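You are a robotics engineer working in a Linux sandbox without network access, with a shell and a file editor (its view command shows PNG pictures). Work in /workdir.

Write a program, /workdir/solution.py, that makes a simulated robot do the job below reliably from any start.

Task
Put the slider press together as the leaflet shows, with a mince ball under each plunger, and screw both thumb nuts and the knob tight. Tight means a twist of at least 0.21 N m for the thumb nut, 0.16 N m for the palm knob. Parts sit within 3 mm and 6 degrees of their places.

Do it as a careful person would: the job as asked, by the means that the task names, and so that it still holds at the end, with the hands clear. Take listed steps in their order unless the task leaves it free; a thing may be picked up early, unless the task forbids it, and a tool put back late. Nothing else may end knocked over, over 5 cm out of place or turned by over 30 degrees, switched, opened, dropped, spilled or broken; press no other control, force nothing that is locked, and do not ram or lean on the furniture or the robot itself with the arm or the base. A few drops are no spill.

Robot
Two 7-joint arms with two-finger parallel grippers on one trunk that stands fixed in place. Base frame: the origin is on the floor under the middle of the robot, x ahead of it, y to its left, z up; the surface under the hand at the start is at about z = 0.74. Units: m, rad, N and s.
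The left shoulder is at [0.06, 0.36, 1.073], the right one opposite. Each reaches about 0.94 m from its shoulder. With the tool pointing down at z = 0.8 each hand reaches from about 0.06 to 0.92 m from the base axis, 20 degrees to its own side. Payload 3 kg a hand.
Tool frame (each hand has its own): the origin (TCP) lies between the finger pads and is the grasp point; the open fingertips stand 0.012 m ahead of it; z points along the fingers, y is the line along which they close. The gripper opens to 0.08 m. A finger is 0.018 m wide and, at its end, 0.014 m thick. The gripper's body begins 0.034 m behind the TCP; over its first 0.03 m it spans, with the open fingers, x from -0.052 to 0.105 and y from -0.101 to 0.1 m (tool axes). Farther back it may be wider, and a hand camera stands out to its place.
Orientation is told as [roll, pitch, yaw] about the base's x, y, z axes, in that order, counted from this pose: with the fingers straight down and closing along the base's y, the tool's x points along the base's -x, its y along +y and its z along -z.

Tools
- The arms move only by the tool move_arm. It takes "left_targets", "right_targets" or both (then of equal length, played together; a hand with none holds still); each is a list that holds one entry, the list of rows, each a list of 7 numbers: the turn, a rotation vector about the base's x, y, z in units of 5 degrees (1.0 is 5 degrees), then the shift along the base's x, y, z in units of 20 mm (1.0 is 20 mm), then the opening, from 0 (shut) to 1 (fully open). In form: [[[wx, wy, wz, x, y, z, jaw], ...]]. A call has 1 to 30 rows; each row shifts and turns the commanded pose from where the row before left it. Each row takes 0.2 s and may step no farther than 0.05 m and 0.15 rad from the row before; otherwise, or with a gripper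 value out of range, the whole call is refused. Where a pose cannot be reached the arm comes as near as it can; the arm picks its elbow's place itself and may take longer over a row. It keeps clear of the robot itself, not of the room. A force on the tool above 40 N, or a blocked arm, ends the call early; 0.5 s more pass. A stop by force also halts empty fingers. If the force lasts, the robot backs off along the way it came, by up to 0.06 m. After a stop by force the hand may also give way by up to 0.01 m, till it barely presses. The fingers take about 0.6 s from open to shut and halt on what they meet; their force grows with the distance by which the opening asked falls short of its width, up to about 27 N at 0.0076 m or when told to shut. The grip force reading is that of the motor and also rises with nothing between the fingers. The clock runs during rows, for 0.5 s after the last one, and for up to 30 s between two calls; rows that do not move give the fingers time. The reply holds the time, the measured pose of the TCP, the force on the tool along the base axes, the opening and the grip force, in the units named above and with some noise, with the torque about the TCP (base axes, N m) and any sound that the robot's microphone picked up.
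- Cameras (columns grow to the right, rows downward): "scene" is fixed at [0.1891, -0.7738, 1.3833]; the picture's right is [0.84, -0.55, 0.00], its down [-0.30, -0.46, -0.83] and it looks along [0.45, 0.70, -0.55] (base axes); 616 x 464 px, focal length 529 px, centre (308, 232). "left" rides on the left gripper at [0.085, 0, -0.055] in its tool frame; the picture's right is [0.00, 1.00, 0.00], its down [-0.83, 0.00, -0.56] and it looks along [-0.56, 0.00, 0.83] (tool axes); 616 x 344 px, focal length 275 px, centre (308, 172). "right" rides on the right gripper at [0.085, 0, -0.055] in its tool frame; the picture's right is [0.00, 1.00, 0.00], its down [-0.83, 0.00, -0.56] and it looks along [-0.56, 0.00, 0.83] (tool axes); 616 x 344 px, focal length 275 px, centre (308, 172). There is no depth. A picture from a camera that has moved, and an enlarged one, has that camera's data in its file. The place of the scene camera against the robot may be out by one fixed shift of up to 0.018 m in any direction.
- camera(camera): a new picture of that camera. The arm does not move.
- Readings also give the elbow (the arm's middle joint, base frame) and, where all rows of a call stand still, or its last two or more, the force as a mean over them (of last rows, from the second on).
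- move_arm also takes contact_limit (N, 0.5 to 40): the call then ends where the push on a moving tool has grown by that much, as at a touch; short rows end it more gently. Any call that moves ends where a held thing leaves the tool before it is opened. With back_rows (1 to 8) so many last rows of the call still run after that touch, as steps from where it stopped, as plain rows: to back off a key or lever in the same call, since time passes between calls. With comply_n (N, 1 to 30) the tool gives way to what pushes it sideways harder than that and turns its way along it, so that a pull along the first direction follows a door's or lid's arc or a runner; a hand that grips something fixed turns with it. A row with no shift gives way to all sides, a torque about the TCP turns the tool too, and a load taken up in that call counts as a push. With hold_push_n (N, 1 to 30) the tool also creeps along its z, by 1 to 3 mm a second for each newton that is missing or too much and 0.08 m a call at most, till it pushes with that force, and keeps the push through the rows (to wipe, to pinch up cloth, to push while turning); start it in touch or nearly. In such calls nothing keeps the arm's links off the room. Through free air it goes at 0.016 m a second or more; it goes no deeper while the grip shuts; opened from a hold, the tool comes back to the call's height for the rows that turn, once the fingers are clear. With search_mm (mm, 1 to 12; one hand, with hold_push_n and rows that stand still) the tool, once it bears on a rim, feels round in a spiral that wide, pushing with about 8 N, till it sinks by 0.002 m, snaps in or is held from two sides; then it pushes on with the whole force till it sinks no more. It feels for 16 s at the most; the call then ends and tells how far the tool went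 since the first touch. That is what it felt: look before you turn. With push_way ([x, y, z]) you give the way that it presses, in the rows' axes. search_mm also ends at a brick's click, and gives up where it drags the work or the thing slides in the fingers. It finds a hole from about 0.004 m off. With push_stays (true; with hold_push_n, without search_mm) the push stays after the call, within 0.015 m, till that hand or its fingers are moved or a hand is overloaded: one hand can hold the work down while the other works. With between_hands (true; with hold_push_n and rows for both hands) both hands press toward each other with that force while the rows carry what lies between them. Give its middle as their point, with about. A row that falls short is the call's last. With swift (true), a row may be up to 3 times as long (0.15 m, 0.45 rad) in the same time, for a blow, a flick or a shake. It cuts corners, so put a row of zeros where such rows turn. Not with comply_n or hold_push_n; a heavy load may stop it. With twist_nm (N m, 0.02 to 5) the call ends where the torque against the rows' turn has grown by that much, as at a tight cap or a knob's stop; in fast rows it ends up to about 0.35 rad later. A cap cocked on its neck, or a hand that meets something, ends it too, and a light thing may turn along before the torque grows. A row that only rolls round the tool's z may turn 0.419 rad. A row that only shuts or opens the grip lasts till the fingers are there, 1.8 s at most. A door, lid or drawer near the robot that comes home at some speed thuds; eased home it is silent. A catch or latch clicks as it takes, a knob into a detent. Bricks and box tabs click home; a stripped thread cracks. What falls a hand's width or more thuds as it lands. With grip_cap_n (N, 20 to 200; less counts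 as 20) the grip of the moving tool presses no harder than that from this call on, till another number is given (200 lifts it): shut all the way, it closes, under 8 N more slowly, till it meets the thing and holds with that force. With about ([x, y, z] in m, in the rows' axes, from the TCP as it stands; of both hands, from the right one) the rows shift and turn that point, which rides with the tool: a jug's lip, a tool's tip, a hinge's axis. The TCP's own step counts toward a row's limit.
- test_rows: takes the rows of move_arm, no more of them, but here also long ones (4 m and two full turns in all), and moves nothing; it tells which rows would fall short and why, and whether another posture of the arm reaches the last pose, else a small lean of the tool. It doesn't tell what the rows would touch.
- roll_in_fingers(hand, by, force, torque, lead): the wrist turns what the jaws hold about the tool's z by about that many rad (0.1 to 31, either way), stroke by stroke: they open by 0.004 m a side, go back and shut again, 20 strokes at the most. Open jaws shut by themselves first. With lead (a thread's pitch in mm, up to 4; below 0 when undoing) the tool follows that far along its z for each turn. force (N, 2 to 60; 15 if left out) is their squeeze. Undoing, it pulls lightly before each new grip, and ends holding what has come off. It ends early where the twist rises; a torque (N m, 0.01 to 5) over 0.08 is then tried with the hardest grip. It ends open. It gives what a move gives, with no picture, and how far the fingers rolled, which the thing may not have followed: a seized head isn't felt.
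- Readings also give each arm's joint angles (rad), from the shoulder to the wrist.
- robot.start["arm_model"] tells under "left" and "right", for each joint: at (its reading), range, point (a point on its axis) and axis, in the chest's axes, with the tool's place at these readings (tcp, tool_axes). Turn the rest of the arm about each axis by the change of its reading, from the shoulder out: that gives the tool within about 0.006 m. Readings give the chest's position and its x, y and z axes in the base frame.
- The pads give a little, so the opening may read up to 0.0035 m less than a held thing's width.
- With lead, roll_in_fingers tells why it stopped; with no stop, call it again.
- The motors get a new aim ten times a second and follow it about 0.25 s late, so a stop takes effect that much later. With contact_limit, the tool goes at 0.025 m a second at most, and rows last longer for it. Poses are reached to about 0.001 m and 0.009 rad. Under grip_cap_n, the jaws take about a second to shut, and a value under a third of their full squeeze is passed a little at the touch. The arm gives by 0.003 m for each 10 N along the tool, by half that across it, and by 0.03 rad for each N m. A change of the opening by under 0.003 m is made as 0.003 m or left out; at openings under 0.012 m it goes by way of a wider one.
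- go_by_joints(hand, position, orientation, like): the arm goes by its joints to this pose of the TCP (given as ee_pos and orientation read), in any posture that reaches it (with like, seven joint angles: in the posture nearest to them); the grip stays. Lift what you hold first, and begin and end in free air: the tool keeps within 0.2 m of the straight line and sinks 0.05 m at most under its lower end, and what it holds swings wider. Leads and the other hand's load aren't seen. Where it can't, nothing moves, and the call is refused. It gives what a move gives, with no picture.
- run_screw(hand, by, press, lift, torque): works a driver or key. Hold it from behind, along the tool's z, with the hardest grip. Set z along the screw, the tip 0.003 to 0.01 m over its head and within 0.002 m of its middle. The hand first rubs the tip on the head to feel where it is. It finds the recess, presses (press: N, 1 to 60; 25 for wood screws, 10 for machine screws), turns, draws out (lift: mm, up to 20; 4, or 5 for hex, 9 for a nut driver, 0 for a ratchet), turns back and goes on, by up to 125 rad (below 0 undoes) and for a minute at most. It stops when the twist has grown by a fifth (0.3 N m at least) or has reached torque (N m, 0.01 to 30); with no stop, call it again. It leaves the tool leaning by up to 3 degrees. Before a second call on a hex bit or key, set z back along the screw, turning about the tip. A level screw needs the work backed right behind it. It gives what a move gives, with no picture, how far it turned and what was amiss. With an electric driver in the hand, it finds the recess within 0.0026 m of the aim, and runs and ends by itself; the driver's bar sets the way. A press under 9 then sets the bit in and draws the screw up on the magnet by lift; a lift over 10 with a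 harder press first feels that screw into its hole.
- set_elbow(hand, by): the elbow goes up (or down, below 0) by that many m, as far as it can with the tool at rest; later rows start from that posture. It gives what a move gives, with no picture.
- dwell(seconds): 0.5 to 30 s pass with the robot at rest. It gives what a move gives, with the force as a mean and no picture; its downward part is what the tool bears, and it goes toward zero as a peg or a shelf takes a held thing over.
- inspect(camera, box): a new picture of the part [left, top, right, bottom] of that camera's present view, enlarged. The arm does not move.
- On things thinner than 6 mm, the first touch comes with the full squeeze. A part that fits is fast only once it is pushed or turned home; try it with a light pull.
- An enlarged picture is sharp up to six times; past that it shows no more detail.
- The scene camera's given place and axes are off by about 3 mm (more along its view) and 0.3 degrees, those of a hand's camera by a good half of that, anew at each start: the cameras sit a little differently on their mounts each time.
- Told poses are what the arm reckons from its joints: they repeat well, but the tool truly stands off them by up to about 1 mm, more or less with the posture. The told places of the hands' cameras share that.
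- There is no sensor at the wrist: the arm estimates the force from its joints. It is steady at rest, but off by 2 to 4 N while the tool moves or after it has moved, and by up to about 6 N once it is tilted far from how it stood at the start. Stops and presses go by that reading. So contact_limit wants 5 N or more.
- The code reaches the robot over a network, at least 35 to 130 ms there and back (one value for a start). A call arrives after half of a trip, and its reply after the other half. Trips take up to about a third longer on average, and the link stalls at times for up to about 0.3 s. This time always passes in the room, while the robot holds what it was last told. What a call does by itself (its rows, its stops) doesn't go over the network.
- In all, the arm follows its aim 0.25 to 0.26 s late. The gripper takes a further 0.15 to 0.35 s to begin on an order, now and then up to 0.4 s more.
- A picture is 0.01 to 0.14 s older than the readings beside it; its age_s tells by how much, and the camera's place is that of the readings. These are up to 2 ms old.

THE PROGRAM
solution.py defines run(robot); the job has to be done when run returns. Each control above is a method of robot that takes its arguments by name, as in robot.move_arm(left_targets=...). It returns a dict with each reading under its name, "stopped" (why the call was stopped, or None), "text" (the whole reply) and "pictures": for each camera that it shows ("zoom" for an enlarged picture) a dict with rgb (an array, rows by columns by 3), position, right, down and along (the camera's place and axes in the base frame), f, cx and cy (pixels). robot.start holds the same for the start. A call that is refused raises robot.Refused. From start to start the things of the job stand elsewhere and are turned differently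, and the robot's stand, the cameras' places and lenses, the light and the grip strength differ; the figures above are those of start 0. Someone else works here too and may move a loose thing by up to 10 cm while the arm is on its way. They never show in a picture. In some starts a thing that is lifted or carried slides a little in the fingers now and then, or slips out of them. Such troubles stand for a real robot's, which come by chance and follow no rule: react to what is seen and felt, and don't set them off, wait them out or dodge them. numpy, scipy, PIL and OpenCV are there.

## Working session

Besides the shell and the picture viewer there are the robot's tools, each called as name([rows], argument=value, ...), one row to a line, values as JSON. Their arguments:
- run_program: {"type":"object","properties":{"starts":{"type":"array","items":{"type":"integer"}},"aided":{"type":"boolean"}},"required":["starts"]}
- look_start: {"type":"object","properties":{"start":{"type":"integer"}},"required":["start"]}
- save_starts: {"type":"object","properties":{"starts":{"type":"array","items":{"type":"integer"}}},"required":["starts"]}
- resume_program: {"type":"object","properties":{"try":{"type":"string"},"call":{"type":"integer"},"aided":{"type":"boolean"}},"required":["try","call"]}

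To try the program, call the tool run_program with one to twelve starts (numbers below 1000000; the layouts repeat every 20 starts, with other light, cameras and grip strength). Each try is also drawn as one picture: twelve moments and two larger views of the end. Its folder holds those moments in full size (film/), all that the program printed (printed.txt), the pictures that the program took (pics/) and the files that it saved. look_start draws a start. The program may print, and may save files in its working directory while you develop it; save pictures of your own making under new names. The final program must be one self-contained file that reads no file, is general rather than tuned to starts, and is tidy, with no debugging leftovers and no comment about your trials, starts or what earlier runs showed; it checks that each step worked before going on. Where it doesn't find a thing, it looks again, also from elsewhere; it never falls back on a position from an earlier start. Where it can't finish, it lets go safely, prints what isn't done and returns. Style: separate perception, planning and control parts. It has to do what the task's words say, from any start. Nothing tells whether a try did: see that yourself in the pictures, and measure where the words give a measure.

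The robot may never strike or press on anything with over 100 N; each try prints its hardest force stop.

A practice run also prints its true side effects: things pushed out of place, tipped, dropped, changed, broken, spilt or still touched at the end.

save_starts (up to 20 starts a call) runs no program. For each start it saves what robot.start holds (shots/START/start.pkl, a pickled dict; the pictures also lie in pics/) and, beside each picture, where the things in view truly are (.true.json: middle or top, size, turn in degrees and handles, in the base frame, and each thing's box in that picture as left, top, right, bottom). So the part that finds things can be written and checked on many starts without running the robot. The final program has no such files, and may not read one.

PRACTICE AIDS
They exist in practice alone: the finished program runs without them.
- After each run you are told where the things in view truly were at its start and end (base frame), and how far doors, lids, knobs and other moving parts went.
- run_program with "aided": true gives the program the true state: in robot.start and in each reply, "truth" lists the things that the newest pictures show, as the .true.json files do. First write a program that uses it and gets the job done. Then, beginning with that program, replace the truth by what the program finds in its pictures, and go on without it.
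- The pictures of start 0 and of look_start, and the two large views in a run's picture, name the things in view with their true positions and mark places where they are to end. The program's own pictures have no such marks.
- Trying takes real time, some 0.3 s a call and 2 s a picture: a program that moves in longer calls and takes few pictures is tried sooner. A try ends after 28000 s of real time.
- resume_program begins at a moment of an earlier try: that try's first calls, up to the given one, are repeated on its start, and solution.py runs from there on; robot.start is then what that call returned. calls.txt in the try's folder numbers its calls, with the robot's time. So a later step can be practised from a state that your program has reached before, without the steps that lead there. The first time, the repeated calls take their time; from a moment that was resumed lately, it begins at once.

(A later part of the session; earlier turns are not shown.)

```bash
cd /workdir; cat src/10_head.py src/30_parts.py src/58_measuring.py src/75_looking.py
```

```text
"""Puts the slider press together as its leaflet shows.

The file has five parts: the models of the parts and of the hand, perception, planning,
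control, and the job's steps. Units are m, rad, N and s unless a name or a note says otherwise.
"""
import copy
from dataclasses import dataclass, replace
from functools import cached_property
from itertools import permutations

import cv2
import numpy as np
from scipy import ndimage
from scipy.spatial.transform import Rotation

MM = 0.001
DEG = np.pi / 180
UP = np.array([0.0, 0.0, 1.0])
HANDS = ("left", "right")


# ======================================================================================
# Geometry
# ======================================================================================

def unit(v):
    v = np.asarray(v, float)
    return v / np.maximum(np.linalg.norm(v, axis=-1, keepdims=True), 1e-12)


def turn(rotvec):
    return Rotation.from_rotvec(np.asarray(rotvec, float)).as_matrix()


def rotvec_of(matrix):
    return Rotation.from_matrix(matrix).as_rotvec()


def wrap(angle, period=2 * np.pi):
    return (angle + period / 2) % period - period / 2


def heading(angle):
    return np.array([np.cos(angle), np.sin(angle), 0.0])


def shortest_turn(a, b):
    """The rotation that takes direction a to direction b."""
    axis = np.cross(a, b)
    if np.linalg.norm(axis) < 1e-9:
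        axis = np.cross(a, [0.6, 0.8, 0.0] if abs(a[2]) > 0.5 else UP)
    return turn(unit(axis) * np.arccos(np.clip(np.dot(a, b), -1, 1)))


class Pose:
    """A place p and a rotation R."""

    def __init__(self, p=(0.0, 0.0, 0.0), R=None):
        self.p = np.array(p, float)
        self.R = np.eye(3) if R is None else np.array(R, float)

    def __matmul__(self, other):
        return Pose(self.p + self.R @ other.p, self.R @ other.R)

    def inverse(self):
        return Pose(-self.R.T @ self.p, self.R.T)

    def apply(self, points):
        return np.asarray(points, float) @ self.R.T + self.p

    def local(self, points):
        return (np.asarray(points, float) - self.p) @ self.R

    def shifted(self, by):
        return Pose(self.p + by, self.R)

    def raised(self, by):
        return self.shifted(by * UP)

    def at_height(self, z):
        return Pose([self.p[0], self.p[1], z], self.R)

    def twisted(self, twist):
        """Shifted by twist[:3] and turned about its own origin by twist[3:], in outer axes."""
        return Pose(self.p + twist[:3], turn(twist[3:]) @ self.R)

    @property
    def axis(self):
        return self.R[:, 2]

    @property
    def yaw(self):
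        return np.arctan2(self.R[1, 0], self.R[0, 0])

    @property
    def tilt(self):
        return np.arccos(np.clip(self.R[2, 2], -1, 1))


def upright(x, y, z, yaw=0.0):
    return Pose([x, y, z], turn(yaw * UP))


def distance(a, b, arm_length=0.1):
    """How far apart two poses are; their turn counts as the way of a point that far out."""
    return np.linalg.norm(a.p - b.p) + arm_length * np.linalg.norm(rotvec_of(a.R @ b.R.T))


@dataclass(eq=False)
class Kind:
    """A kind of part. The fingers take it where it is width wide, the TCP hold above its foot."""
    name: str
    body: Body
    height: float
    width: float = 0.0
    hold: float = 0.0
    round: bool = False


@dataclass(eq=False)
class Thing:
    kind: Kind
    pose: Pose

    @property
    def middle(self):
        return self.pose.apply(self.kind.height / 2 * UP)

    def cloud(self):
        return self.pose.apply(self.kind.body.cloud)


def part(name, shape, width, hold):
    return Kind(name, alone(shape), shape.bounds()[1, 2], width * MM, hold * MM, round=True)


TABLE_Z = 0.74
BASE_TOP = 18 * MM
SEAT_PITCH = 80 * MM
POST_X = 135 * MM
BAR_FOOT = 116 * MM

SEAT = Lathe([(23.1, 0), (26.3, 0), (26.3, 2.5), (25.8, 3), (23.9, 3), (23.1, 2.2), (23.1, 0)],
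             creases=(2, 3, 4, 5), rim=False)
POST = Lathe([(0, 0), (5, 0), (5, 119), (4, 120), (4, 136.2), (3.2, 137), (0, 137)], creases=(4, 5))
STUD = rod(4, 12)
BASE = Kind("base", Body([(Slab(320, 100, 16), (0, 0, 0))]
                         + [(SEAT, (k * SEAT_PITCH, 0, BASE_TOP)) for k in (-1, 0, 1)]
                         + [(POST, (k * POST_X, 0, BASE_TOP)) for k in (-1, 1)]), 155 * MM)
POSTS = Body(BASE.body.members[-2:])
DISC = part("lifter disc", width=52.6, hold=16.5, shape=Lathe(
    [(0, 0), (22.3, 0), (22.3, 3), (26.3, 3), (26.3, 11), (25.3, 12), (0, 12)], creases=(3, 4, 5)))
RING = part("mould ring", width=60, hold=58, shape=Lathe(
    [(27, 0), (30, 0), (30, 66), (27, 66), (27, 0)], creases=(1, 2, 3)))
BALL = part("mince ball", width=41, hold=27, shape=Lathe(
    [(20.5 * np.sin(a), 20.5 - 20.5 * np.cos(a)) for a in np.linspace(0, np.pi, 25)], smooth=range(25)))
PLUNGER = part("plunger", width=18, hold=34, shape=Lathe(
    [(0, 0), (25, 0), (26, 1), (26, 11), (25, 12), (9, 12), (9, 40), (8, 41), (0, 41)], creases=(2, 3, 4, 6, 7)))
SPRING = part("spring", width=24, hold=99, shape=Coil(
    9.7, 3.9, [(0, 2.8), (0.25, 3.2), (1, 6.4), (9, 91.6), (9.75, 94.8), (10, 95.2)]))
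BAR = Kind("press bar", Body([(Slab(310, 36, 14, holes=(-135, 135), hole_radius=9), (0, 0, 0)),
                              (STUD, (0, 0, 14 * MM))]), 14 * MM, width=36 * MM, hold=14.5 * MM)
BUSH = part("guide bush", width=28, hold=25, shape=Lathe(
    [(5.4, 0), (7.4, 0), (8.4, 1), (8.4, 12), (13.3, 12), (14, 12.7), (14, 20.3), (13.3, 21), (6.2, 21),
     (5.4, 20.2), (5.4, 0)], creases=(2, 5, 6, 7, 8, 9)))
NUT = part("thumb nut", width=31.3, hold=16, shape=Lathe(
    [(4.2, 0), (10, 0), (10, 5), (14.9, 5), (15.7, 5.8), (15.7, 16.2), (14.9, 17), (5, 17), (4.2, 16.2), (4.2, 0)],
    creases=(1, 4, 5, 6, 7, 8)))
KNOB = part("palm knob", width=44, hold=33, shape=Lathe(
    [(0, 0), (12, 0), (12, 13), (22, 25), (22, 36), (20.8, 38.4), (18.3, 40.2), (12, 42.6), (0, 44)],
    creases=(1,), smooth=range(3, 8)))

PARTS = {DISC: 3, RING: 3, BALL: 3, PLUNGER: 3, SPRING: 2, BAR: 1, BUSH: 2, NUT: 2, KNOB: 1}

PLATE = Kind("plate", alone(Lathe([(0, 0), (65, 0), (96, 12), (96, 14), (80, 10), (65, 5), (0, 5)])), 14 * MM)
STAND = Kind("peg stand", Body([(Slab(130, 44, 8), (0, 0, 0))]
                               + [(rod(7, 32), (k * 40 * MM, 0, 8 * MM)) for k in (-1, 1)]), 40 * MM)
LEAFLET_WIDTH, LEAFLET_BACK, LEAFLET_HEIGHT = 0.42, 0.15, 0.265
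CAMERA_PLACE = np.array([0.085, 0.0, -0.055])


def rest_height(point, props):
    """The height of what a thing at this point stands on."""
    for prop in props:
        x, y, _ = prop.pose.local(point)
        if prop.kind is STAND and abs(x) < 0.068 and abs(y) < 0.025:
            return TABLE_Z + 8 * MM
        if prop.kind is PLATE and np.hypot(x, y) < 0.095:
            return TABLE_Z + np.interp(np.hypot(x, y), [0.065, 0.095], [5 * MM, 14 * MM])
    return TABLE_Z


def finger_hulls(gap):
    """Convex pieces, in the tool's frame, that together cover the fingers with a small margin."""
    pad = box_corners(np.array([[-11, -2, -8], [11, 16.5, 14]]))
    shank = np.vstack([box_corners(np.array([[-12, 8, -9], [12, 18, -5]])),
                       box_corners(np.array([[-13, 14, -36], [13, 30, -26]]))])
    return [(piece * MM + [0, gap / 2, 0]) * [1, side, 1] for piece in (pad, shank) for side in (1, -1)]


# ======================================================================================
# Perception: what is known of the table, of the press and of a part in the fingers
# ======================================================================================

@dataclass
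class Scene:
    """The base's pose, the things that stand about, and the places that are filled."""
    room: Room
    base: Pose
    props: list
    loose: list
    done: list

    def fitted(self):
        return [Thing(place.kind, place.pose(self.base)) for place in self.done]

    def things(self):
        return [Thing(BASE, self.base)] + self.props + self.loose + self.fitted()

    def neighbours(self, thing):
        """What may hide the thing from a camera close by."""
        return [other for other in self.things() if other is not thing
                and (not other.kind.round or np.linalg.norm(other.middle - thing.middle) < 0.17)]

    def without(self, thing):
        return replace(self, loose=[other for other in self.loose if other is not thing])


def press_with(places):
    """The base and the parts on it as one thing, but for the springs, whose spin is not known."""
    members = [(shape, offset + [place.x, 0, place.foot]) for place in places if place.kind is not SPRING
               for shape, offset in place.kind.body.members]
    return replace(BASE, body=Body(BASE.body.members + members))


def motion_between(kind, before, after):
    """The motion that takes a part from one pose to another, without a round part's spin."""
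    R = shortest_turn(before.axis, after.axis) if kind.round else after.R @ before.R.T
    return Pose(after.p - R @ before.p, R)


@dataclass
class Load:
    """A part in the fingers: its pose in the tool's frame, and how the camera saw it there."""
    kind: Kind
    grip: Pose
    gap: float
    seen: Fit = None

    def carried(self, tool):
        return Thing(self.kind, tool @ self.grip)

    def tool_for(self, pose):
        return pose @ self.grip.inverse()

    def follow(self, view):
        """Takes over a slide that the picture shows; tells whether there was one."""
        fit = fit_held(view, self.kind, self.seen.pose, may_have_slid=False)
        shift = distance(motion_between(self.kind, self.seen.pose, fit.pose) @ self.grip, self.grip, 0.02)
        if shift < (3 if self.kind is BALL else 0.7) * MM and fit.support > 0.75 * self.seen.support:
            return False
        fit = fit_held(view, self.kind, self.seen.pose)
        self.grip, self.seen = motion_between(self.kind, self.seen.pose, fit.pose) @ self.grip, fit
        return True


def fit_held(view, kind, grip, may_have_slid=True):
    """The fit of a held part, with its pose in the tool's frame.

    One picture tells the part's distance and pitch less well, so they are only fitted for a slide.
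    """
    tool = view.tool
    pose = tool @ grip
    sight = unit(Thing(kind, pose).middle - view.eye)
    across = tool.R[:, 1]
    free = [([*np.cross(across, sight), 0, 0, 0], 0.05), ([*across, 0, 0, 0], 0.05),
            (turning(tool.R[:, 0], tool.p, pose), 1 * DEG)]
    if may_have_slid:
        free += [([*sight, 0, 0, 0], 3 * MM), (turning(across, tool.p, pose), 5 * DEG)]
    if kind is SPRING:
        free.append((turning(pose.axis, pose.p, pose), 0.3))
    if kind is BAR:
        free.append((turning(tool.axis, tool.p, pose), 1 * DEG))
    fit = fit_body([view], kind.body, pose, *zip(*free), reach=(5 if may_have_slid else 2.5) * MM)
    return replace(fit, pose=tool.inverse() @ fit.pose)


def landmark(place, base):
    """What a part is lined up with: its shapes on the base, and the corners of what to look at."""
    if place.kind in (DISC, RING):
        body, extent = BASE.body, [[-50, -50, 16], [50, 50, 20]]
    elif place.kind in (BALL, PLUNGER):
        body, extent = RING.body.shifted([place.x, 0, BASE_TOP]), [[-30, -30, 50], [30, 30, 84]]
    elif place.kind is KNOB:
        body, extent = BAR.body.shifted([0, 0, BAR_FOOT]), [[-25, -20, 125], [25, 20, 142]]
    else:
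        body, extent = alone(POST).shifted([place.x, 0, BASE_TOP]), [[-15, -15, 110], [15, 15, 155]]
    return body, base.apply(box_corners(np.array(extent) * MM) + [place.x, 0, 0])


def fit_landmark(views, body, base):
    """Where the base would stand, going by these shapes on it alone."""
    twists = np.eye(6)[[0, 1, 2, 5] if np.ptp(body.cloud[:, 0]) > 2 * POST_X else [0, 1, 2]]
    return fit_body(views, body, base, twists, [0.05, 0.05, 0.5 * MM, 2 * DEG][:len(twists)], 6 * MM)


def shows_mince(view, point):
    """Whether the picture has the colour of mince round the point."""
    pixel, depth = view.project(point)
    half = int(5 * MM * view.f / depth)
    u, v = np.round(pixel).astype(int)
    patch = view.rgb[max(v - half, 0):v + half + 1, max(u - half, 0):u + half + 1].reshape(-1, 3).astype(float)
    return len(patch) > 0 and np.mean(patch[:, 0] > 1.3 * patch[:, 2] + 4) > 0.6


# ======================================================================================
# Control: looking the table over
# ======================================================================================

def sweep(arms, variant):
    """Pictures of the whole table from both hands; each variant looks from other places."""
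    ahead, aside, yaw = [(0.0, 0.0, 0.0), (0.07, -0.05, 25.0), (0.03, 0.04, -25.0)][variant % 3]
    axes, views = tool_axes(yaw * DEG, 10 * DEG), []
    for sides, xs in (((0.36, -0.12), (0.55, 0.40, 0.26)), ((0.12, -0.42), (0.26, 0.40, 0.55))):
        for x in xs:
            eyes = [np.array([x + ahead, y + aside, 1.16]) for y in sides]
            move_both(arms, [arm.aimed_at(eye, 0, axes) for arm, eye in zip(arms, eyes)])
            views += [arm.glance() for arm in arms]
    move_both(arms, [arm.reach.rest for arm in arms])
    return views


def calibrate_camera(arm, base):
    """Looks at the base from several sides to find how the hand's camera sits."""
    extent = base.apply(box_corners(np.array([[-0.12, -0.05, 0], [0.12, 0.05, 0.02]])))
    views = []
    for yaw, lean, length in ((-55, 0, 0.29), (0, 0, 0.29), (55, 0, 0.29), (0, 25, 0.29), (0, 0, 0.42)):
        arm.move(arm.reach.within(arm.aimed_at(base.apply(BASE_TOP * UP), length, tool_axes(yaw * DEG, lean * DEG))))
        views.append(arm.close_up(extent))
    arm.move(arm.reach.rest)
    correction, fit = calibrate(views, BASE.body, base)
    if fit.support < 0.4:
        raise Mishap(f"the {arm.hand} camera could not be calibrated on the base")
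    arm.correction, arm.calibrated = correction, True


def survey(arms, room, done, variant, known_base=None):
    """Looks the table over and returns the scene."""
    views = sweep(arms, variant)
    for _ in range(2):
        finder = Finder(views, room)
        press = press_with(done)
        bases = known_base and finder.confirm(Thing(press, known_base)) or finder.find(press, 1)
        if not bases:
            raise Mishap("the base was not found")
        fresh = [arm for arm in arms if not arm.calibrated]
        if not fresh:
            break
        for arm in fresh:
            calibrate_camera(arm, bases[0].pose)
        for view in views:
            view.camera = view.told @ arms[HANDS.index(view.hand)].correction
    wanted = {kind: count - sum(place.kind is kind for place in done) for kind, count in PARTS.items()}
    return Scene(finder.room, bases[0].pose, finder.props, find_all(finder, wanted), done)
```

```bash
cd /workdir; cat src/40_edges.py src/50_survey.py src/55_finding.py
```

```text
# ======================================================================================
# Perception: pictures, and fitting a model's edges to them
# ======================================================================================

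def camera_pose(picture):
    """The camera's pose; its R has the columns right, down and along."""
    axes = np.stack([picture["right"], picture["down"], picture["along"]], 1)
    return Pose(picture["position"], Rotation.from_matrix(axes).as_matrix())


class View:
    """One picture from a hand's camera, with the poses of the camera and of the tool."""

    def __init__(self, picture, hand, mount, gap, correction):
        self.told = camera_pose(picture)
        self.camera = self.told @ correction
        self.f = float(picture["f"])
        self.centre = np.array([picture["cx"], picture["cy"]], float) - 0.5
        self.rgb = np.asarray(picture["rgb"])
        self.hand, self.tool = hand, self.told @ mount.inverse()
        self.covered = np.zeros(self.rgb.shape[:2], np.uint8)
        self.around, self._tones = [], {}
        for hull in finger_hulls(gap):
            self.cover(self.tool.apply(hull))

    @property
    def eye(self):
        return self.camera.p

    def project(self, points):
        """Pixel indices and depths of points."""
        local = self.camera.local(points)
        return self.centre + self.f * local[..., :2] / np.maximum(local[..., 2:], 0.01), local[..., 2]

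    def rays(self, pixels):
        flat = (np.asarray(pixels, float) - self.centre) / self.f
        return np.concatenate([flat, np.ones(flat.shape[:-1] + (1,))], -1) @ self.camera.R.T

    def on_plane(self, pixels, z):
        rays = self.rays(pixels)
        return self.eye + rays * (z - self.eye[2]) / np.minimum(rays[..., 2:], -1e-3)

    def cover(self, points):
        """Marks what lies behind the convex hull of these points as hidden."""
        outline = cv2.convexHull(np.clip(np.round(self.project(points)[0]), -8000, 8000).astype(np.int32))
        cv2.fillConvexPoly(self.covered, outline, 1)

    def behind(self, thing):
        """The same view with the thing in the way."""
        view = copy.copy(self)
        view.covered = self.covered.copy()
        for shape, offset in thing.kind.body.members:
            points = thing.pose.apply(shape.cloud() + offset)
            points = points[self.project(points)[1] > 0.01]
            view.cover(points + 1.5 * MM * unit(points - thing.middle))
        return view

    def among(self, things):
        """The same view with these things known to stand about."""
        view = copy.copy(self)
        view.around = things
        return view

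    def unhidden(self, points):
        hidden = np.zeros(len(points), bool)
        for thing in self.around:
            hidden |= thing.kind.body.hides(thing.pose.local(points), thing.pose.local(self.eye))
        return ~hidden

    def shows(self, pixels, border=2):
        height, width = self.covered.shape
        u, v = np.moveaxis(np.round(pixels).astype(int), -1, 0)
        inside = (u >= border) & (u < width - border) & (v >= border) & (v < height - border)
        return inside & (self.covered[np.clip(v, 0, height - 1), np.clip(u, 0, width - 1)] == 0)

    def tones(self, blur):
        """The picture on a scale where an edge in the shade counts nearly as one in the light."""
        if blur not in self._tones:
            smooth = cv2.GaussianBlur(self.rgb.astype(np.float32), (0, 0), blur)
            self._tones[blur] = np.log(smooth + 25)
        return self._tones[blur]


def sample(image, pixels, how=cv2.INTER_LINEAR):
    pixels = pixels.astype(np.float32)
    return cv2.remap(image, pixels[..., 0], pixels[..., 1], how, borderMode=cv2.BORDER_REPLICATE)


class EdgeHits:
    """For each visible edge point of a body: the picture's edges across it, within reach.

    offsets are in m at the point's depth, and slopes tells how a point's shift changes them.
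    """
    KEPT = 6
    HALF_STRENGTH = 0.035

    def __init__(self, view, body, pose, reach):
        points, tangents = body.visible_edges(pose.local(view.eye))
        points, tangents = pose.apply(points), tangents @ pose.R.T
        pixels, depths = view.project(points)
        seen = view.shows(pixels) & (depths > 0.03) & view.unhidden(points)
        self.view, self.points = view, points[seen]
        self.pixels, depths, tangents = pixels[seen], depths[seen], tangents[seen]
        along = unit(view.project(self.points + 1e-5 * tangents)[0] - self.pixels)
        self.across = np.stack([-along[:, 1], along[:, 0]], 1)
        self.pixel_size = depths / view.f
        lean = np.sum(self.across * (self.pixels - view.centre), 1) / view.f
        self.slopes = np.column_stack([self.across, -lean]) @ view.camera.R.T
        self.offsets = self.strengths = np.zeros((0, self.KEPT))
        if len(self.points):
            self._search(along, reach)

    def _search(self, along, reach):
        size = np.median(self.pixel_size)
        span = int(np.clip(reach / size, 4, 90))
        steps = np.arange(-span, span + 0.25, 0.5)
        lines = self.pixels[:, None] + steps[None, :, None] * self.across[:, None]
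        tones = self.view.tones(0.8)
        beside = np.clip(0.3 * MM / size, 0.7, 2.0) * along[:, None]
        profile = sum(sample(tones, lines + k * beside, cv2.INTER_CUBIC) for k in (-1, 0, 1)) / 3
        slope = np.sqrt(np.mean((profile[:, 2:] - profile[:, :-2]) ** 2, -1))
        before, middle, after = slope[:, :-2], slope[:, 1:-1], slope[:, 2:]
        peak = (middle > before) & (middle >= after) & self.view.shows(lines[:, 2:-2], 1)
        fine = 0.25 * (before - after) / np.minimum(before - 2 * middle + after, -1e-9)
        strength = np.where(peak, middle ** 2 / (middle ** 2 + self.HALF_STRENGTH ** 2), 0)
        strength *= 0.7 + 0.3 * middle / (middle.max(1, keepdims=True) + 1e-9)
        best = np.argsort(-strength, 1)[:, :self.KEPT]
        offsets = steps[2:-2] + np.clip(fine, -0.25, 0.25)
        self.offsets = np.take_along_axis(offsets, best, 1) * self.pixel_size[:, None]
        self.strengths = np.take_along_axis(strength, best, 1)

    def twist_slopes(self, origin):
        """How the offsets change with a twist (shift, turn) of the body about origin."""
        return np.hstack([self.slopes, np.cross(self.points - origin, self.slopes)])


def best_shift(hits, slopes, reach):
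    """The shift along two directions at which most edge points meet an edge, and its score."""
    offsets, strengths = (np.vstack([getattr(h, n) for h in hits]) for n in ("offsets", "strengths"))
    thin = slice(None, None, max(1, len(slopes) // 250))
    width = max(reach / 10, np.median(np.concatenate([h.pixel_size for h in hits])) * 0.7)
    line = np.arange(-reach, reach + 1e-9, width)
    grid = np.stack(np.meshgrid(line, line), -1).reshape(-1, 2)
    misses = offsets[None, thin] - (grid @ slopes[thin].T)[..., None]
    scores = (strengths[thin] * np.exp(-0.5 * (misses / width) ** 2)).max(2).mean(1)
    return grid[np.argmax(scores)]


def solve_edges(hits, slopes, spreads, past, widths):
    """Robust least squares for the parameters' step; each width narrows the choice of edges.

    spreads are the parameters' prior spreads and past how far they have gone already.
    Returns the step and the share of the edge points that then lie on an edge.
    """
    offsets, strengths = (np.vstack([getattr(h, n) for h in hits]) for n in ("offsets", "strengths"))
    grain = np.concatenate([h.pixel_size for h in hits])
    rows, step = np.arange(len(slopes)), np.zeros(len(spreads))
    for width in widths:
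        width = np.maximum(width, 0.6 * grain)
        for _ in range(3):
            misses = offsets - (slopes @ step)[:, None]
            fits = strengths * np.exp(-0.5 * (misses / width[:, None]) ** 2)
            choice = fits.argmax(1)
            weights = fits[rows, choice] / (3 * width) ** 2
            normal = slopes.T @ (weights[:, None] * slopes) + np.diag(spreads ** -2.0)
            pull = slopes.T @ (weights * offsets[rows, choice]) - past / spreads ** 2
            step = np.linalg.solve(normal, pull)
    near = np.abs(offsets - (slopes @ step)[:, None]) < np.maximum(0.35 * MM, grain)[:, None]
    return step, float(np.mean((strengths * near).max(1)))


@dataclass
class Fit:
    pose: Pose
    support: float
    count: int


SLIDE = np.eye(6)[:2]
SLIDE_AND_LIFT = np.eye(6)[:3]
SLIDE_AND_YAW = np.eye(6)[[0, 1, 5]]


def fit_body(views, body, pose, twists=SLIDE, spreads=None, reach=4 * MM):
    """Moves the body by the given twists till its edges lie on the pictures' edges.

    The first two twists are searched over the whole reach first.
    """
    twists = np.asarray(twists, float)
    spreads = np.full(len(twists), 0.05) if spreads is None else np.asarray(spreads, float)
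    past, support = np.zeros(len(twists)), 0.0
    for stage, (span, widths) in enumerate([(1.5 * reach, None),
                                            (max(reach / 2, 2 * MM), [0.8 * MM, 0.5 * MM, 0.3 * MM]),
                                            (1.2 * MM, [0.3 * MM, 0.2 * MM, 0.12 * MM])]):
        hits = [EdgeHits(view, body, pose, span) for view in views]
        slopes = np.vstack([np.zeros((0, 6))] + [h.twist_slopes(pose.p) for h in hits]) @ twists.T
        if len(slopes) < 15:
            return Fit(pose, 0.0, len(slopes))
        if stage == 0:
            step = np.concatenate([best_shift(hits, slopes[:, :2], reach), np.zeros(len(twists) - 2)])
        else:
            step, support = solve_edges(hits, slopes, spreads, past, widths)
        past += step
        pose = pose.twisted(step @ twists)
    return Fit(pose, support, len(slopes))


def calibrate(views, body, pose):
    """Finds how the camera sits on its mount, from views of one upright body from several sides.

    Returns the camera's correction and the body's fit.
    """
    twists = np.eye(6)[[0, 1, 2, 5]]
    spreads = np.array([0.05, 0.05, 1 * MM, 0.3] + [2 * MM] * 3 + [0.2 * DEG] * 3)
    poses = [fit_body([view], body, pose, SLIDE_AND_YAW, reach=8 * MM).pose for view in views]
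    past, correction, support = np.zeros(10), Pose(), 0.0
    for widths in (None, [0.5 * MM, 0.3 * MM], [0.3 * MM, 0.15 * MM]):
        hits = [EdgeHits(view, body, pose if widths else own, 2 * MM) for view, own in zip(views, poses)]
        if widths is None:
            for h, own in zip(hits, poses):
                moved = own.apply(pose.local(h.points)) - h.points
                h.offsets = h.offsets * 0 + np.sum(h.slopes * moved, 1)[:, None]
        slopes = np.vstack([np.hstack([h.twist_slopes(pose.p) @ twists.T,
                                       -h.twist_slopes(h.view.eye) @ np.kron(np.eye(2), h.view.camera.R)])
                            for h in hits])
        step, support = solve_edges(hits, slopes, spreads, past, widths or [5 * MM, 1 * MM])
        past += step
        pose = pose.twisted(step[:4] @ twists)
        correction = correction @ Pose(step[4:7], turn(step[7:]))
        for view in views:
            view.camera = view.told @ correction
    return correction, Fit(pose, support, len(slopes))


# ======================================================================================
# Perception: colours, and a map of the table from several pictures
# ======================================================================================

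# ln(red / green) and ln(blue / green), less the same for the table's green.
TINTS = {"green": (0.0, 0.0), "grey": (0.13, 0.15), "purple": (0.5, 0.85),
         "warm": (0.55, -0.33), "brass": (0.42, -1.0), "wood": (0.72, -0.62)}


class Colours:
    """A picture's pixels sorted by material; the table sets the scale for colour and light."""

    def __init__(self, view):
        self.view = view
        logs = np.log(cv2.GaussianBlur(view.rgb.astype(np.float32), (0, 0), 0.9) + 4)
        logs -= self._table_colour(logs)
        tint = logs[..., [0, 2]] - logs[..., 1:2]
        nearest = np.argmin([np.sum((tint - t) ** 2, -1) for t in np.float32(list(TINTS.values()))], 0)
        self.layers = {name: nearest == i for i, name in enumerate(TINTS)}
        green, grey = self.layers["green"], self.layers["grey"]
        light = logs.mean(-1)
        light -= self._spread(light, green & (view.covered == 0))
        sharp = view.tones(0.6).mean(-1)
        slope = np.hypot(cv2.Sobel(sharp, -1, 1, 0), cv2.Sobel(sharp, -1, 0, 1)) / 8
        self.layers.update(white=grey & (light > 0.3), black=(grey | green) & (light < -0.55),
                           steel=grey & (light > -0.5), warm=self.layers["warm"] | self.layers["wood"],
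                           light=light, busy=np.clip(slope / 0.08, 0, 1) * (grey | green))

    def _table_colour(self, logs):
        height, width = logs.shape[:2]
        pixels = np.stack(np.meshgrid(np.arange(0, width, 3), np.arange(0, height, 3)), -1).reshape(-1, 2)
        x, y, _ = self.view.on_plane(pixels, TABLE_Z).T
        pixels = pixels[(x > 0.28) & (x < 0.95) & (np.abs(y) < 0.6) & self.view.shows(pixels)]
        colours = logs[pixels[:, 1], pixels[:, 0]] if len(pixels) > 50 else logs.reshape(-1, 3)
        greenness = colours[:, 1] - 0.8 * colours[:, 0] - 0.2 * colours[:, 2]
        return np.median(colours[greenness > np.percentile(greenness, 60)], 0)

    @staticmethod
    def _spread(values, where):
        """The values' broad mean over the chosen pixels, round each pixel."""
        size = values.shape[::-1]
        small = [cv2.resize(np.float32(m), (size[0] // 8, size[1] // 8), interpolation=cv2.INTER_AREA)
                 for m in (values * where, where)]
        total, weight = (cv2.GaussianBlur(m, (0, 0), 4) for m in small)
        return cv2.resize(total / (weight + 0.01), size)


def kernel(inner, outer, cell):
    """Averages over a ring."""
    line = np.arange(-np.ceil(outer / cell), np.ceil(outer / cell) + 1) * cell
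    radius = np.hypot(*np.meshgrid(line, line))
    ring = np.clip((outer - radius) / cell + 0.5, 0, 1) * np.clip((radius - inner) / cell + 0.5 + (inner == 0), 0, 1)
    return np.float32(ring / ring.sum())


def patch_kernel(boxes, yaw, cell):
    """Averages over rectangles (along from, to, across from, to; in mm) turned by yaw."""
    boxes = np.array(boxes, float) * MM
    size = np.ceil(np.hypot(np.abs(boxes[:, :2]).max(), np.abs(boxes[:, 2:]).max()) / cell)
    x, y = np.meshgrid(*[np.arange(-size, size + 1) * cell] * 2, indexing="ij")
    along, across = x * np.cos(yaw) + y * np.sin(yaw), y * np.cos(yaw) - x * np.sin(yaw)
    total = sum(np.clip(np.minimum(along - a, b - along) / cell + 0.5, 0, 1)
                * np.clip(np.minimum(across - c, d - across) / cell + 0.5, 0, 1) for a, b, c, d in boxes)
    return np.float32(total / total.sum())


class TableMap:
    """What the pictures show at each spot of a level plane, averaged over the pictures."""
    CELL = 2 * MM

    def __init__(self, views, low=(0.14, -0.80), high=(1.10, 0.76)):
        self.colours = [Colours(view) for view in views]
        self.low = np.array(low)
        lines = [np.arange(a, b, self.CELL) for a, b in zip(low, high)]
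        self.xy = np.stack(np.meshgrid(*lines, indexing="ij"), -1)
        self._plane = (None, None)

    def _sight(self, height):
        if self._plane[0] != height:
            points = np.dstack([self.xy, np.full(self.xy.shape[:2], TABLE_Z + height)])
            sights = []
            for colours in self.colours:
                view = colours.view
                pixels, depths = view.project(points)
                steep = (view.eye[2] - TABLE_Z - height) / np.linalg.norm(points - view.eye, axis=-1)
                sights.append((np.float32(pixels), np.float32(view.shows(pixels) * (depths > 0.05) * steep ** 3)))
            self._plane = (height, sights)
        return self._plane[1]

    def layer(self, name, height):
        sights = self._sight(height)
        total = sum(sample(np.float32(c.layers[name]), pixels) * weight
                    for c, (pixels, weight) in zip(self.colours, sights))
        return total / (sum(weight for _, weight in sights) + 0.01)

    def ring_mean(self, layer, inner, outer):
        return cv2.filter2D(layer, -1, kernel(inner * MM, outer * MM, self.CELL))

    def spot(self, name, height, inside, outside):
        """High where a round patch of the material lies with none of it around (sizes in mm)."""
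        layer = self.layer(name, height * MM)
        return self.ring_mean(layer, *inside) - self.ring_mean(layer, *outside)

    def pattern(self, layer, inside, outside, yaws):
        """The same for a pattern of rectangles, in its best direction: scores and directions."""
        best, best_yaws = np.full(layer.shape, -9, np.float32), np.zeros(layer.shape)
        for yaw in yaws:
            score = sum(sign * cv2.filter2D(layer, -1, patch_kernel(boxes, yaw, self.CELL))
                        for sign, boxes in ((1, inside), (-1, outside)))
            best_yaws[score > best] = yaw
            best = np.maximum(best, score)
        return best, best_yaws

    def strip(self, layer, length, width, rim, step=6):
        a, b = length / 2, width / 2
        around = [(-a - rim, a + rim, b, b + rim), (-a - rim, a + rim, -b - rim, -b),
                  (a, a + rim, -b, b), (-a - rim, -a, -b, b)]
        return self.pattern(layer, [(-a, a, -b, b)], around, np.arange(-90, 90, step) * DEG)

    def peaks(self, score, least, apart, count):
        """The best spots as (place, score, cell), no two nearer than apart."""
        score, found = score.copy(), []
        while len(found) < count and score.max() > least:
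            cell = np.unravel_index(np.argmax(score), score.shape)
            found.append((self.xy[cell], float(score[cell]), cell))
            score[np.linalg.norm(self.xy - self.xy[cell], axis=-1) < apart] = -9
        return found


@dataclass
class Room:
    """What stands still: the table's top (its middle and half sizes) and the leaflet's foot."""
    table: Pose
    half: np.ndarray
    leaflet: Pose

    def is_open(self, xy, margin=0.012):
        """Which spots lie on the table, and not under or behind the leaflet."""
        def local(pose):
            return (xy - pose.p[:2]) @ pose.R[:2, :2]

        area = np.all(np.abs(local(self.table)) < self.half - margin, -1)
        if self.leaflet is not None:
            back, aside = np.moveaxis(local(self.leaflet), -1, 0)
            area &= (back < -0.005) | (np.abs(aside) > LEAFLET_WIDTH / 2 + 0.005)
        return area


def find_room(table_map):
    green = table_map.layer("green", 0.0)
    patches, _ = ndimage.label(cv2.erode(np.uint8(green > 0.6), np.ones((7, 7), np.uint8)))
    top = patches == np.argmax(np.bincount(patches.ravel())[1:]) + 1
    middle, size, angle = cv2.minAreaRect(np.float32(table_map.xy[top]))
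    yaw = wrap(angle * DEG, np.pi / 2)
    size = np.array(size if abs(wrap(angle * DEG - yaw, np.pi)) < 0.1 else size[::-1])
    room = Room(upright(*middle, TABLE_Z, yaw), size / 2 + 3 * table_map.CELL, None)
    half = LEAFLET_WIDTH / MM / 2
    score, yaws = table_map.pattern(
        1 - green, [(0, 60, -half, half)],
        [(-20, 0, -half, half), (0, 50, half, half + 60), (0, 50, -half - 60, -half)], np.arange(-45, 46, 2.5) * DEG)
    for place, _, cell in table_map.peaks(score * room.is_open(table_map.xy, 0.05), 0.55, 1, 1):
        room.leaflet = upright(*place, TABLE_Z, yaws[cell])
    return room


def turning(axis, about, pose):
    """The twist that turns the pose about a line through the point."""
    return np.concatenate([np.cross(axis, pose.p - about), axis])


def fit_part(views, thing, reach, lift=1.2 * MM, spins=1, tilt=0.0):
    """Fits a thing that rests on something; lift and tilt tell how far off these may be.

    A spring's wire only fits at the right spin about its axis, so that many spins are tried.
    """
    kind, pose = thing.kind, thing.pose
    twists, spreads = list(SLIDE_AND_LIFT), [0.05, 0.05, lift]
    lying = abs(pose.axis[2]) < 0.9
    if lying or not kind.round:
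        twists.append(turning(UP, thing.middle, pose))
        spreads.append(0.2)
    if lying:
        twists.append(turning(unit(np.cross(UP, pose.axis)), thing.middle, pose))
        spreads.append(0.1)
    elif tilt:
        twists += [turning(axis, thing.middle, pose) for axis in np.eye(3)[:2]]
        spreads += [tilt, tilt]
    if kind is SPRING:
        twists.append(turning(pose.axis, pose.p, pose))
        spreads.append(0.6)
    starts = [pose @ upright(0, 0, 0, 2 * np.pi * k / spins) for k in range(spins if kind is SPRING else 1)]
    return max((fit_body(views, kind.body, start, twists, spreads, reach) for start in starts),
               key=lambda fit: fit.support)


class Finder:
    """Lists the things that a map shows: colours suggest them and their edges bear them out."""

    def __init__(self, views, room=None):
        self.views, self.map = views, TableMap(views)
        self.room = room or find_room(self.map)
        self.area = self.room.is_open(self.map.xy) & (np.linalg.norm(self.map.xy, axis=-1) < 0.98)
        self.props = []
        self.props = [prop for kind in (PLATE, STAND) for cue in self._cues(kind)
                      for prop in self._suggestions(kind, cue, 1)]

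    def leave_out(self, thing, margin=0.010):
        outline = cv2.convexHull(np.float32((thing.cloud()[:, :2] - self.map.low) / self.map.CELL))
        patch = cv2.fillConvexPoly(np.zeros(self.area.shape, np.uint8), np.int32(outline[:, 0, ::-1]), 1)
        self.area &= ndimage.distance_transform_edt(patch == 0) * self.map.CELL > margin

    def find(self, kind, count):
        doubtful = kind in (NUT, SPRING)
        found = []
        for cue in self._cues(kind) if count else ():
            fits = [self._fit(thing) for thing in self._suggestions(kind, cue, count - len(found) + 2 * doubtful)]
            for fit in sorted(fits, key=lambda fit: -fit.support)[:count - len(found)]:
                if fit.support > (0.43 if doubtful else 0.25):
                    found.append(Thing(kind, fit.pose))
                    self.leave_out(found[-1])
            if len(found) == count:
                break
        return found

    def confirm(self, thing):
        """The thing in a list if it still stands where it did, else an empty list."""
        fit = self._fit(thing)
        if fit.support < 0.35:
            return []
        self.leave_out(Thing(thing.kind, fit.pose))
        return [Thing(thing.kind, fit.pose)]

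    def _fit(self, thing):
        views = sorted((v for v in self.views if v.shows(v.project(thing.middle)[0], 10)),
                       key=lambda v: np.linalg.norm(v.eye - thing.middle))
        views = [v for v in views if v.hand == views[0].hand][:3]
        fit = fit_part(views, thing, 7 * MM, spins=5)
        return replace(fit, pose=fit.pose.at_height(thing.pose.p[2])) if thing.pose.tilt < 1 * DEG else fit

    def _suggestions(self, kind, cue, count):
        score, yaws, least, rest = cue
        apart = max(0.04, 0.9 * np.ptp(kind.body.cloud[:, 0]))
        peaks = self.map.peaks(np.where(self.area, score, -9), least, apart, count)
        return [Thing(kind, upright(*place, rest_height([*place, 0], self.props), yaws[cell]) @ rest)
                for place, _, cell in peaks]

    def _cues(self, kind):
        """For each way that the kind may rest: scores, directions, the least score, the pose."""
        m, standing, any_yaw = self.map, Pose(), np.zeros(self.area.shape)
        if kind.name == BASE.name:
            yield *m.strip(m.layer("black", 0.016), 320, 100, 15, step=3), 0.3, standing
        elif kind is BAR:
            yield *m.strip(m.layer("steel", 0.014), 310, 36, 12, step=3), 0.45, standing
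        elif kind is STAND:
            yield *m.strip(m.layer("warm", 0.008), 130, 44, 12), 0.55, standing
        elif kind is PLATE:
            yield m.spot("steel", 12, (0, 90), (100, 115)), any_yaw, 0.6, standing
        elif kind is DISC:
            yield m.spot("white", 12, (0, 24), (30, 38)), any_yaw, 0.6, standing
        elif kind is PLUNGER:
            yield m.spot("purple", 12, (0, 24), (31, 38)), any_yaw, 0.4, standing
        elif kind is BALL:
            yield m.spot("warm", 22, (0, 18), (28, 36)), any_yaw, 0.6, standing
        elif kind is KNOB:
            spot, light = m.spot("warm", 28, (0, 19), (29, 37)), m.ring_mean(m.layer("light", 0.028), 0, 14)
            yield np.where(spot > 0.75, spot - light, 0), any_yaw, 0.95, standing
        elif kind is BUSH:
            yield m.spot("brass", 21, (5, 13), (19, 25)), any_yaw, 0.3, standing
        elif kind is NUT:
            yield m.spot("black", 17, (0, 15), (21, 28)), any_yaw, 0.4, standing
        elif kind is RING:
            steel, light = m.layer("steel", 0.066), m.layer("light", 0.066)
            rim = m.ring_mean(steel, 27.5, 29.5) - m.ring_mean(steel, 33, 37)
            hollow = m.ring_mean(light, 27.5, 29.5) - m.ring_mean(light, 18, 24)
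            yield np.minimum(rim, 1.5 * hollow), any_yaw, 0.3, standing
        elif kind is SPRING:
            column = np.min([m.spot("busy", z, (0, 12), (18, 30)) for z in (20, 40, 60, 80, 92)], 0)
            yield column, any_yaw, 0.26, standing
            busy = m.ring_mean(m.layer("busy", 0.015), 0, 4)
            solid = cv2.erode(busy, np.uint8(kernel(0, 6 * MM, m.CELL) > 0))
            yield *m.strip(solid, 86, 12, 14), 0.12, Pose([-0.049, 0, 0.012], turn([0, np.pi / 2, 0]))


def find_all(finder, wanted):
    """The loose parts, as many of each kind as wanted."""
    order = (BAR, DISC, PLUNGER, RING, BUSH, KNOB, BALL, NUT, SPRING)
    return [thing for kind in order for thing in finder.find(kind, wanted.get(kind, 0))]
```

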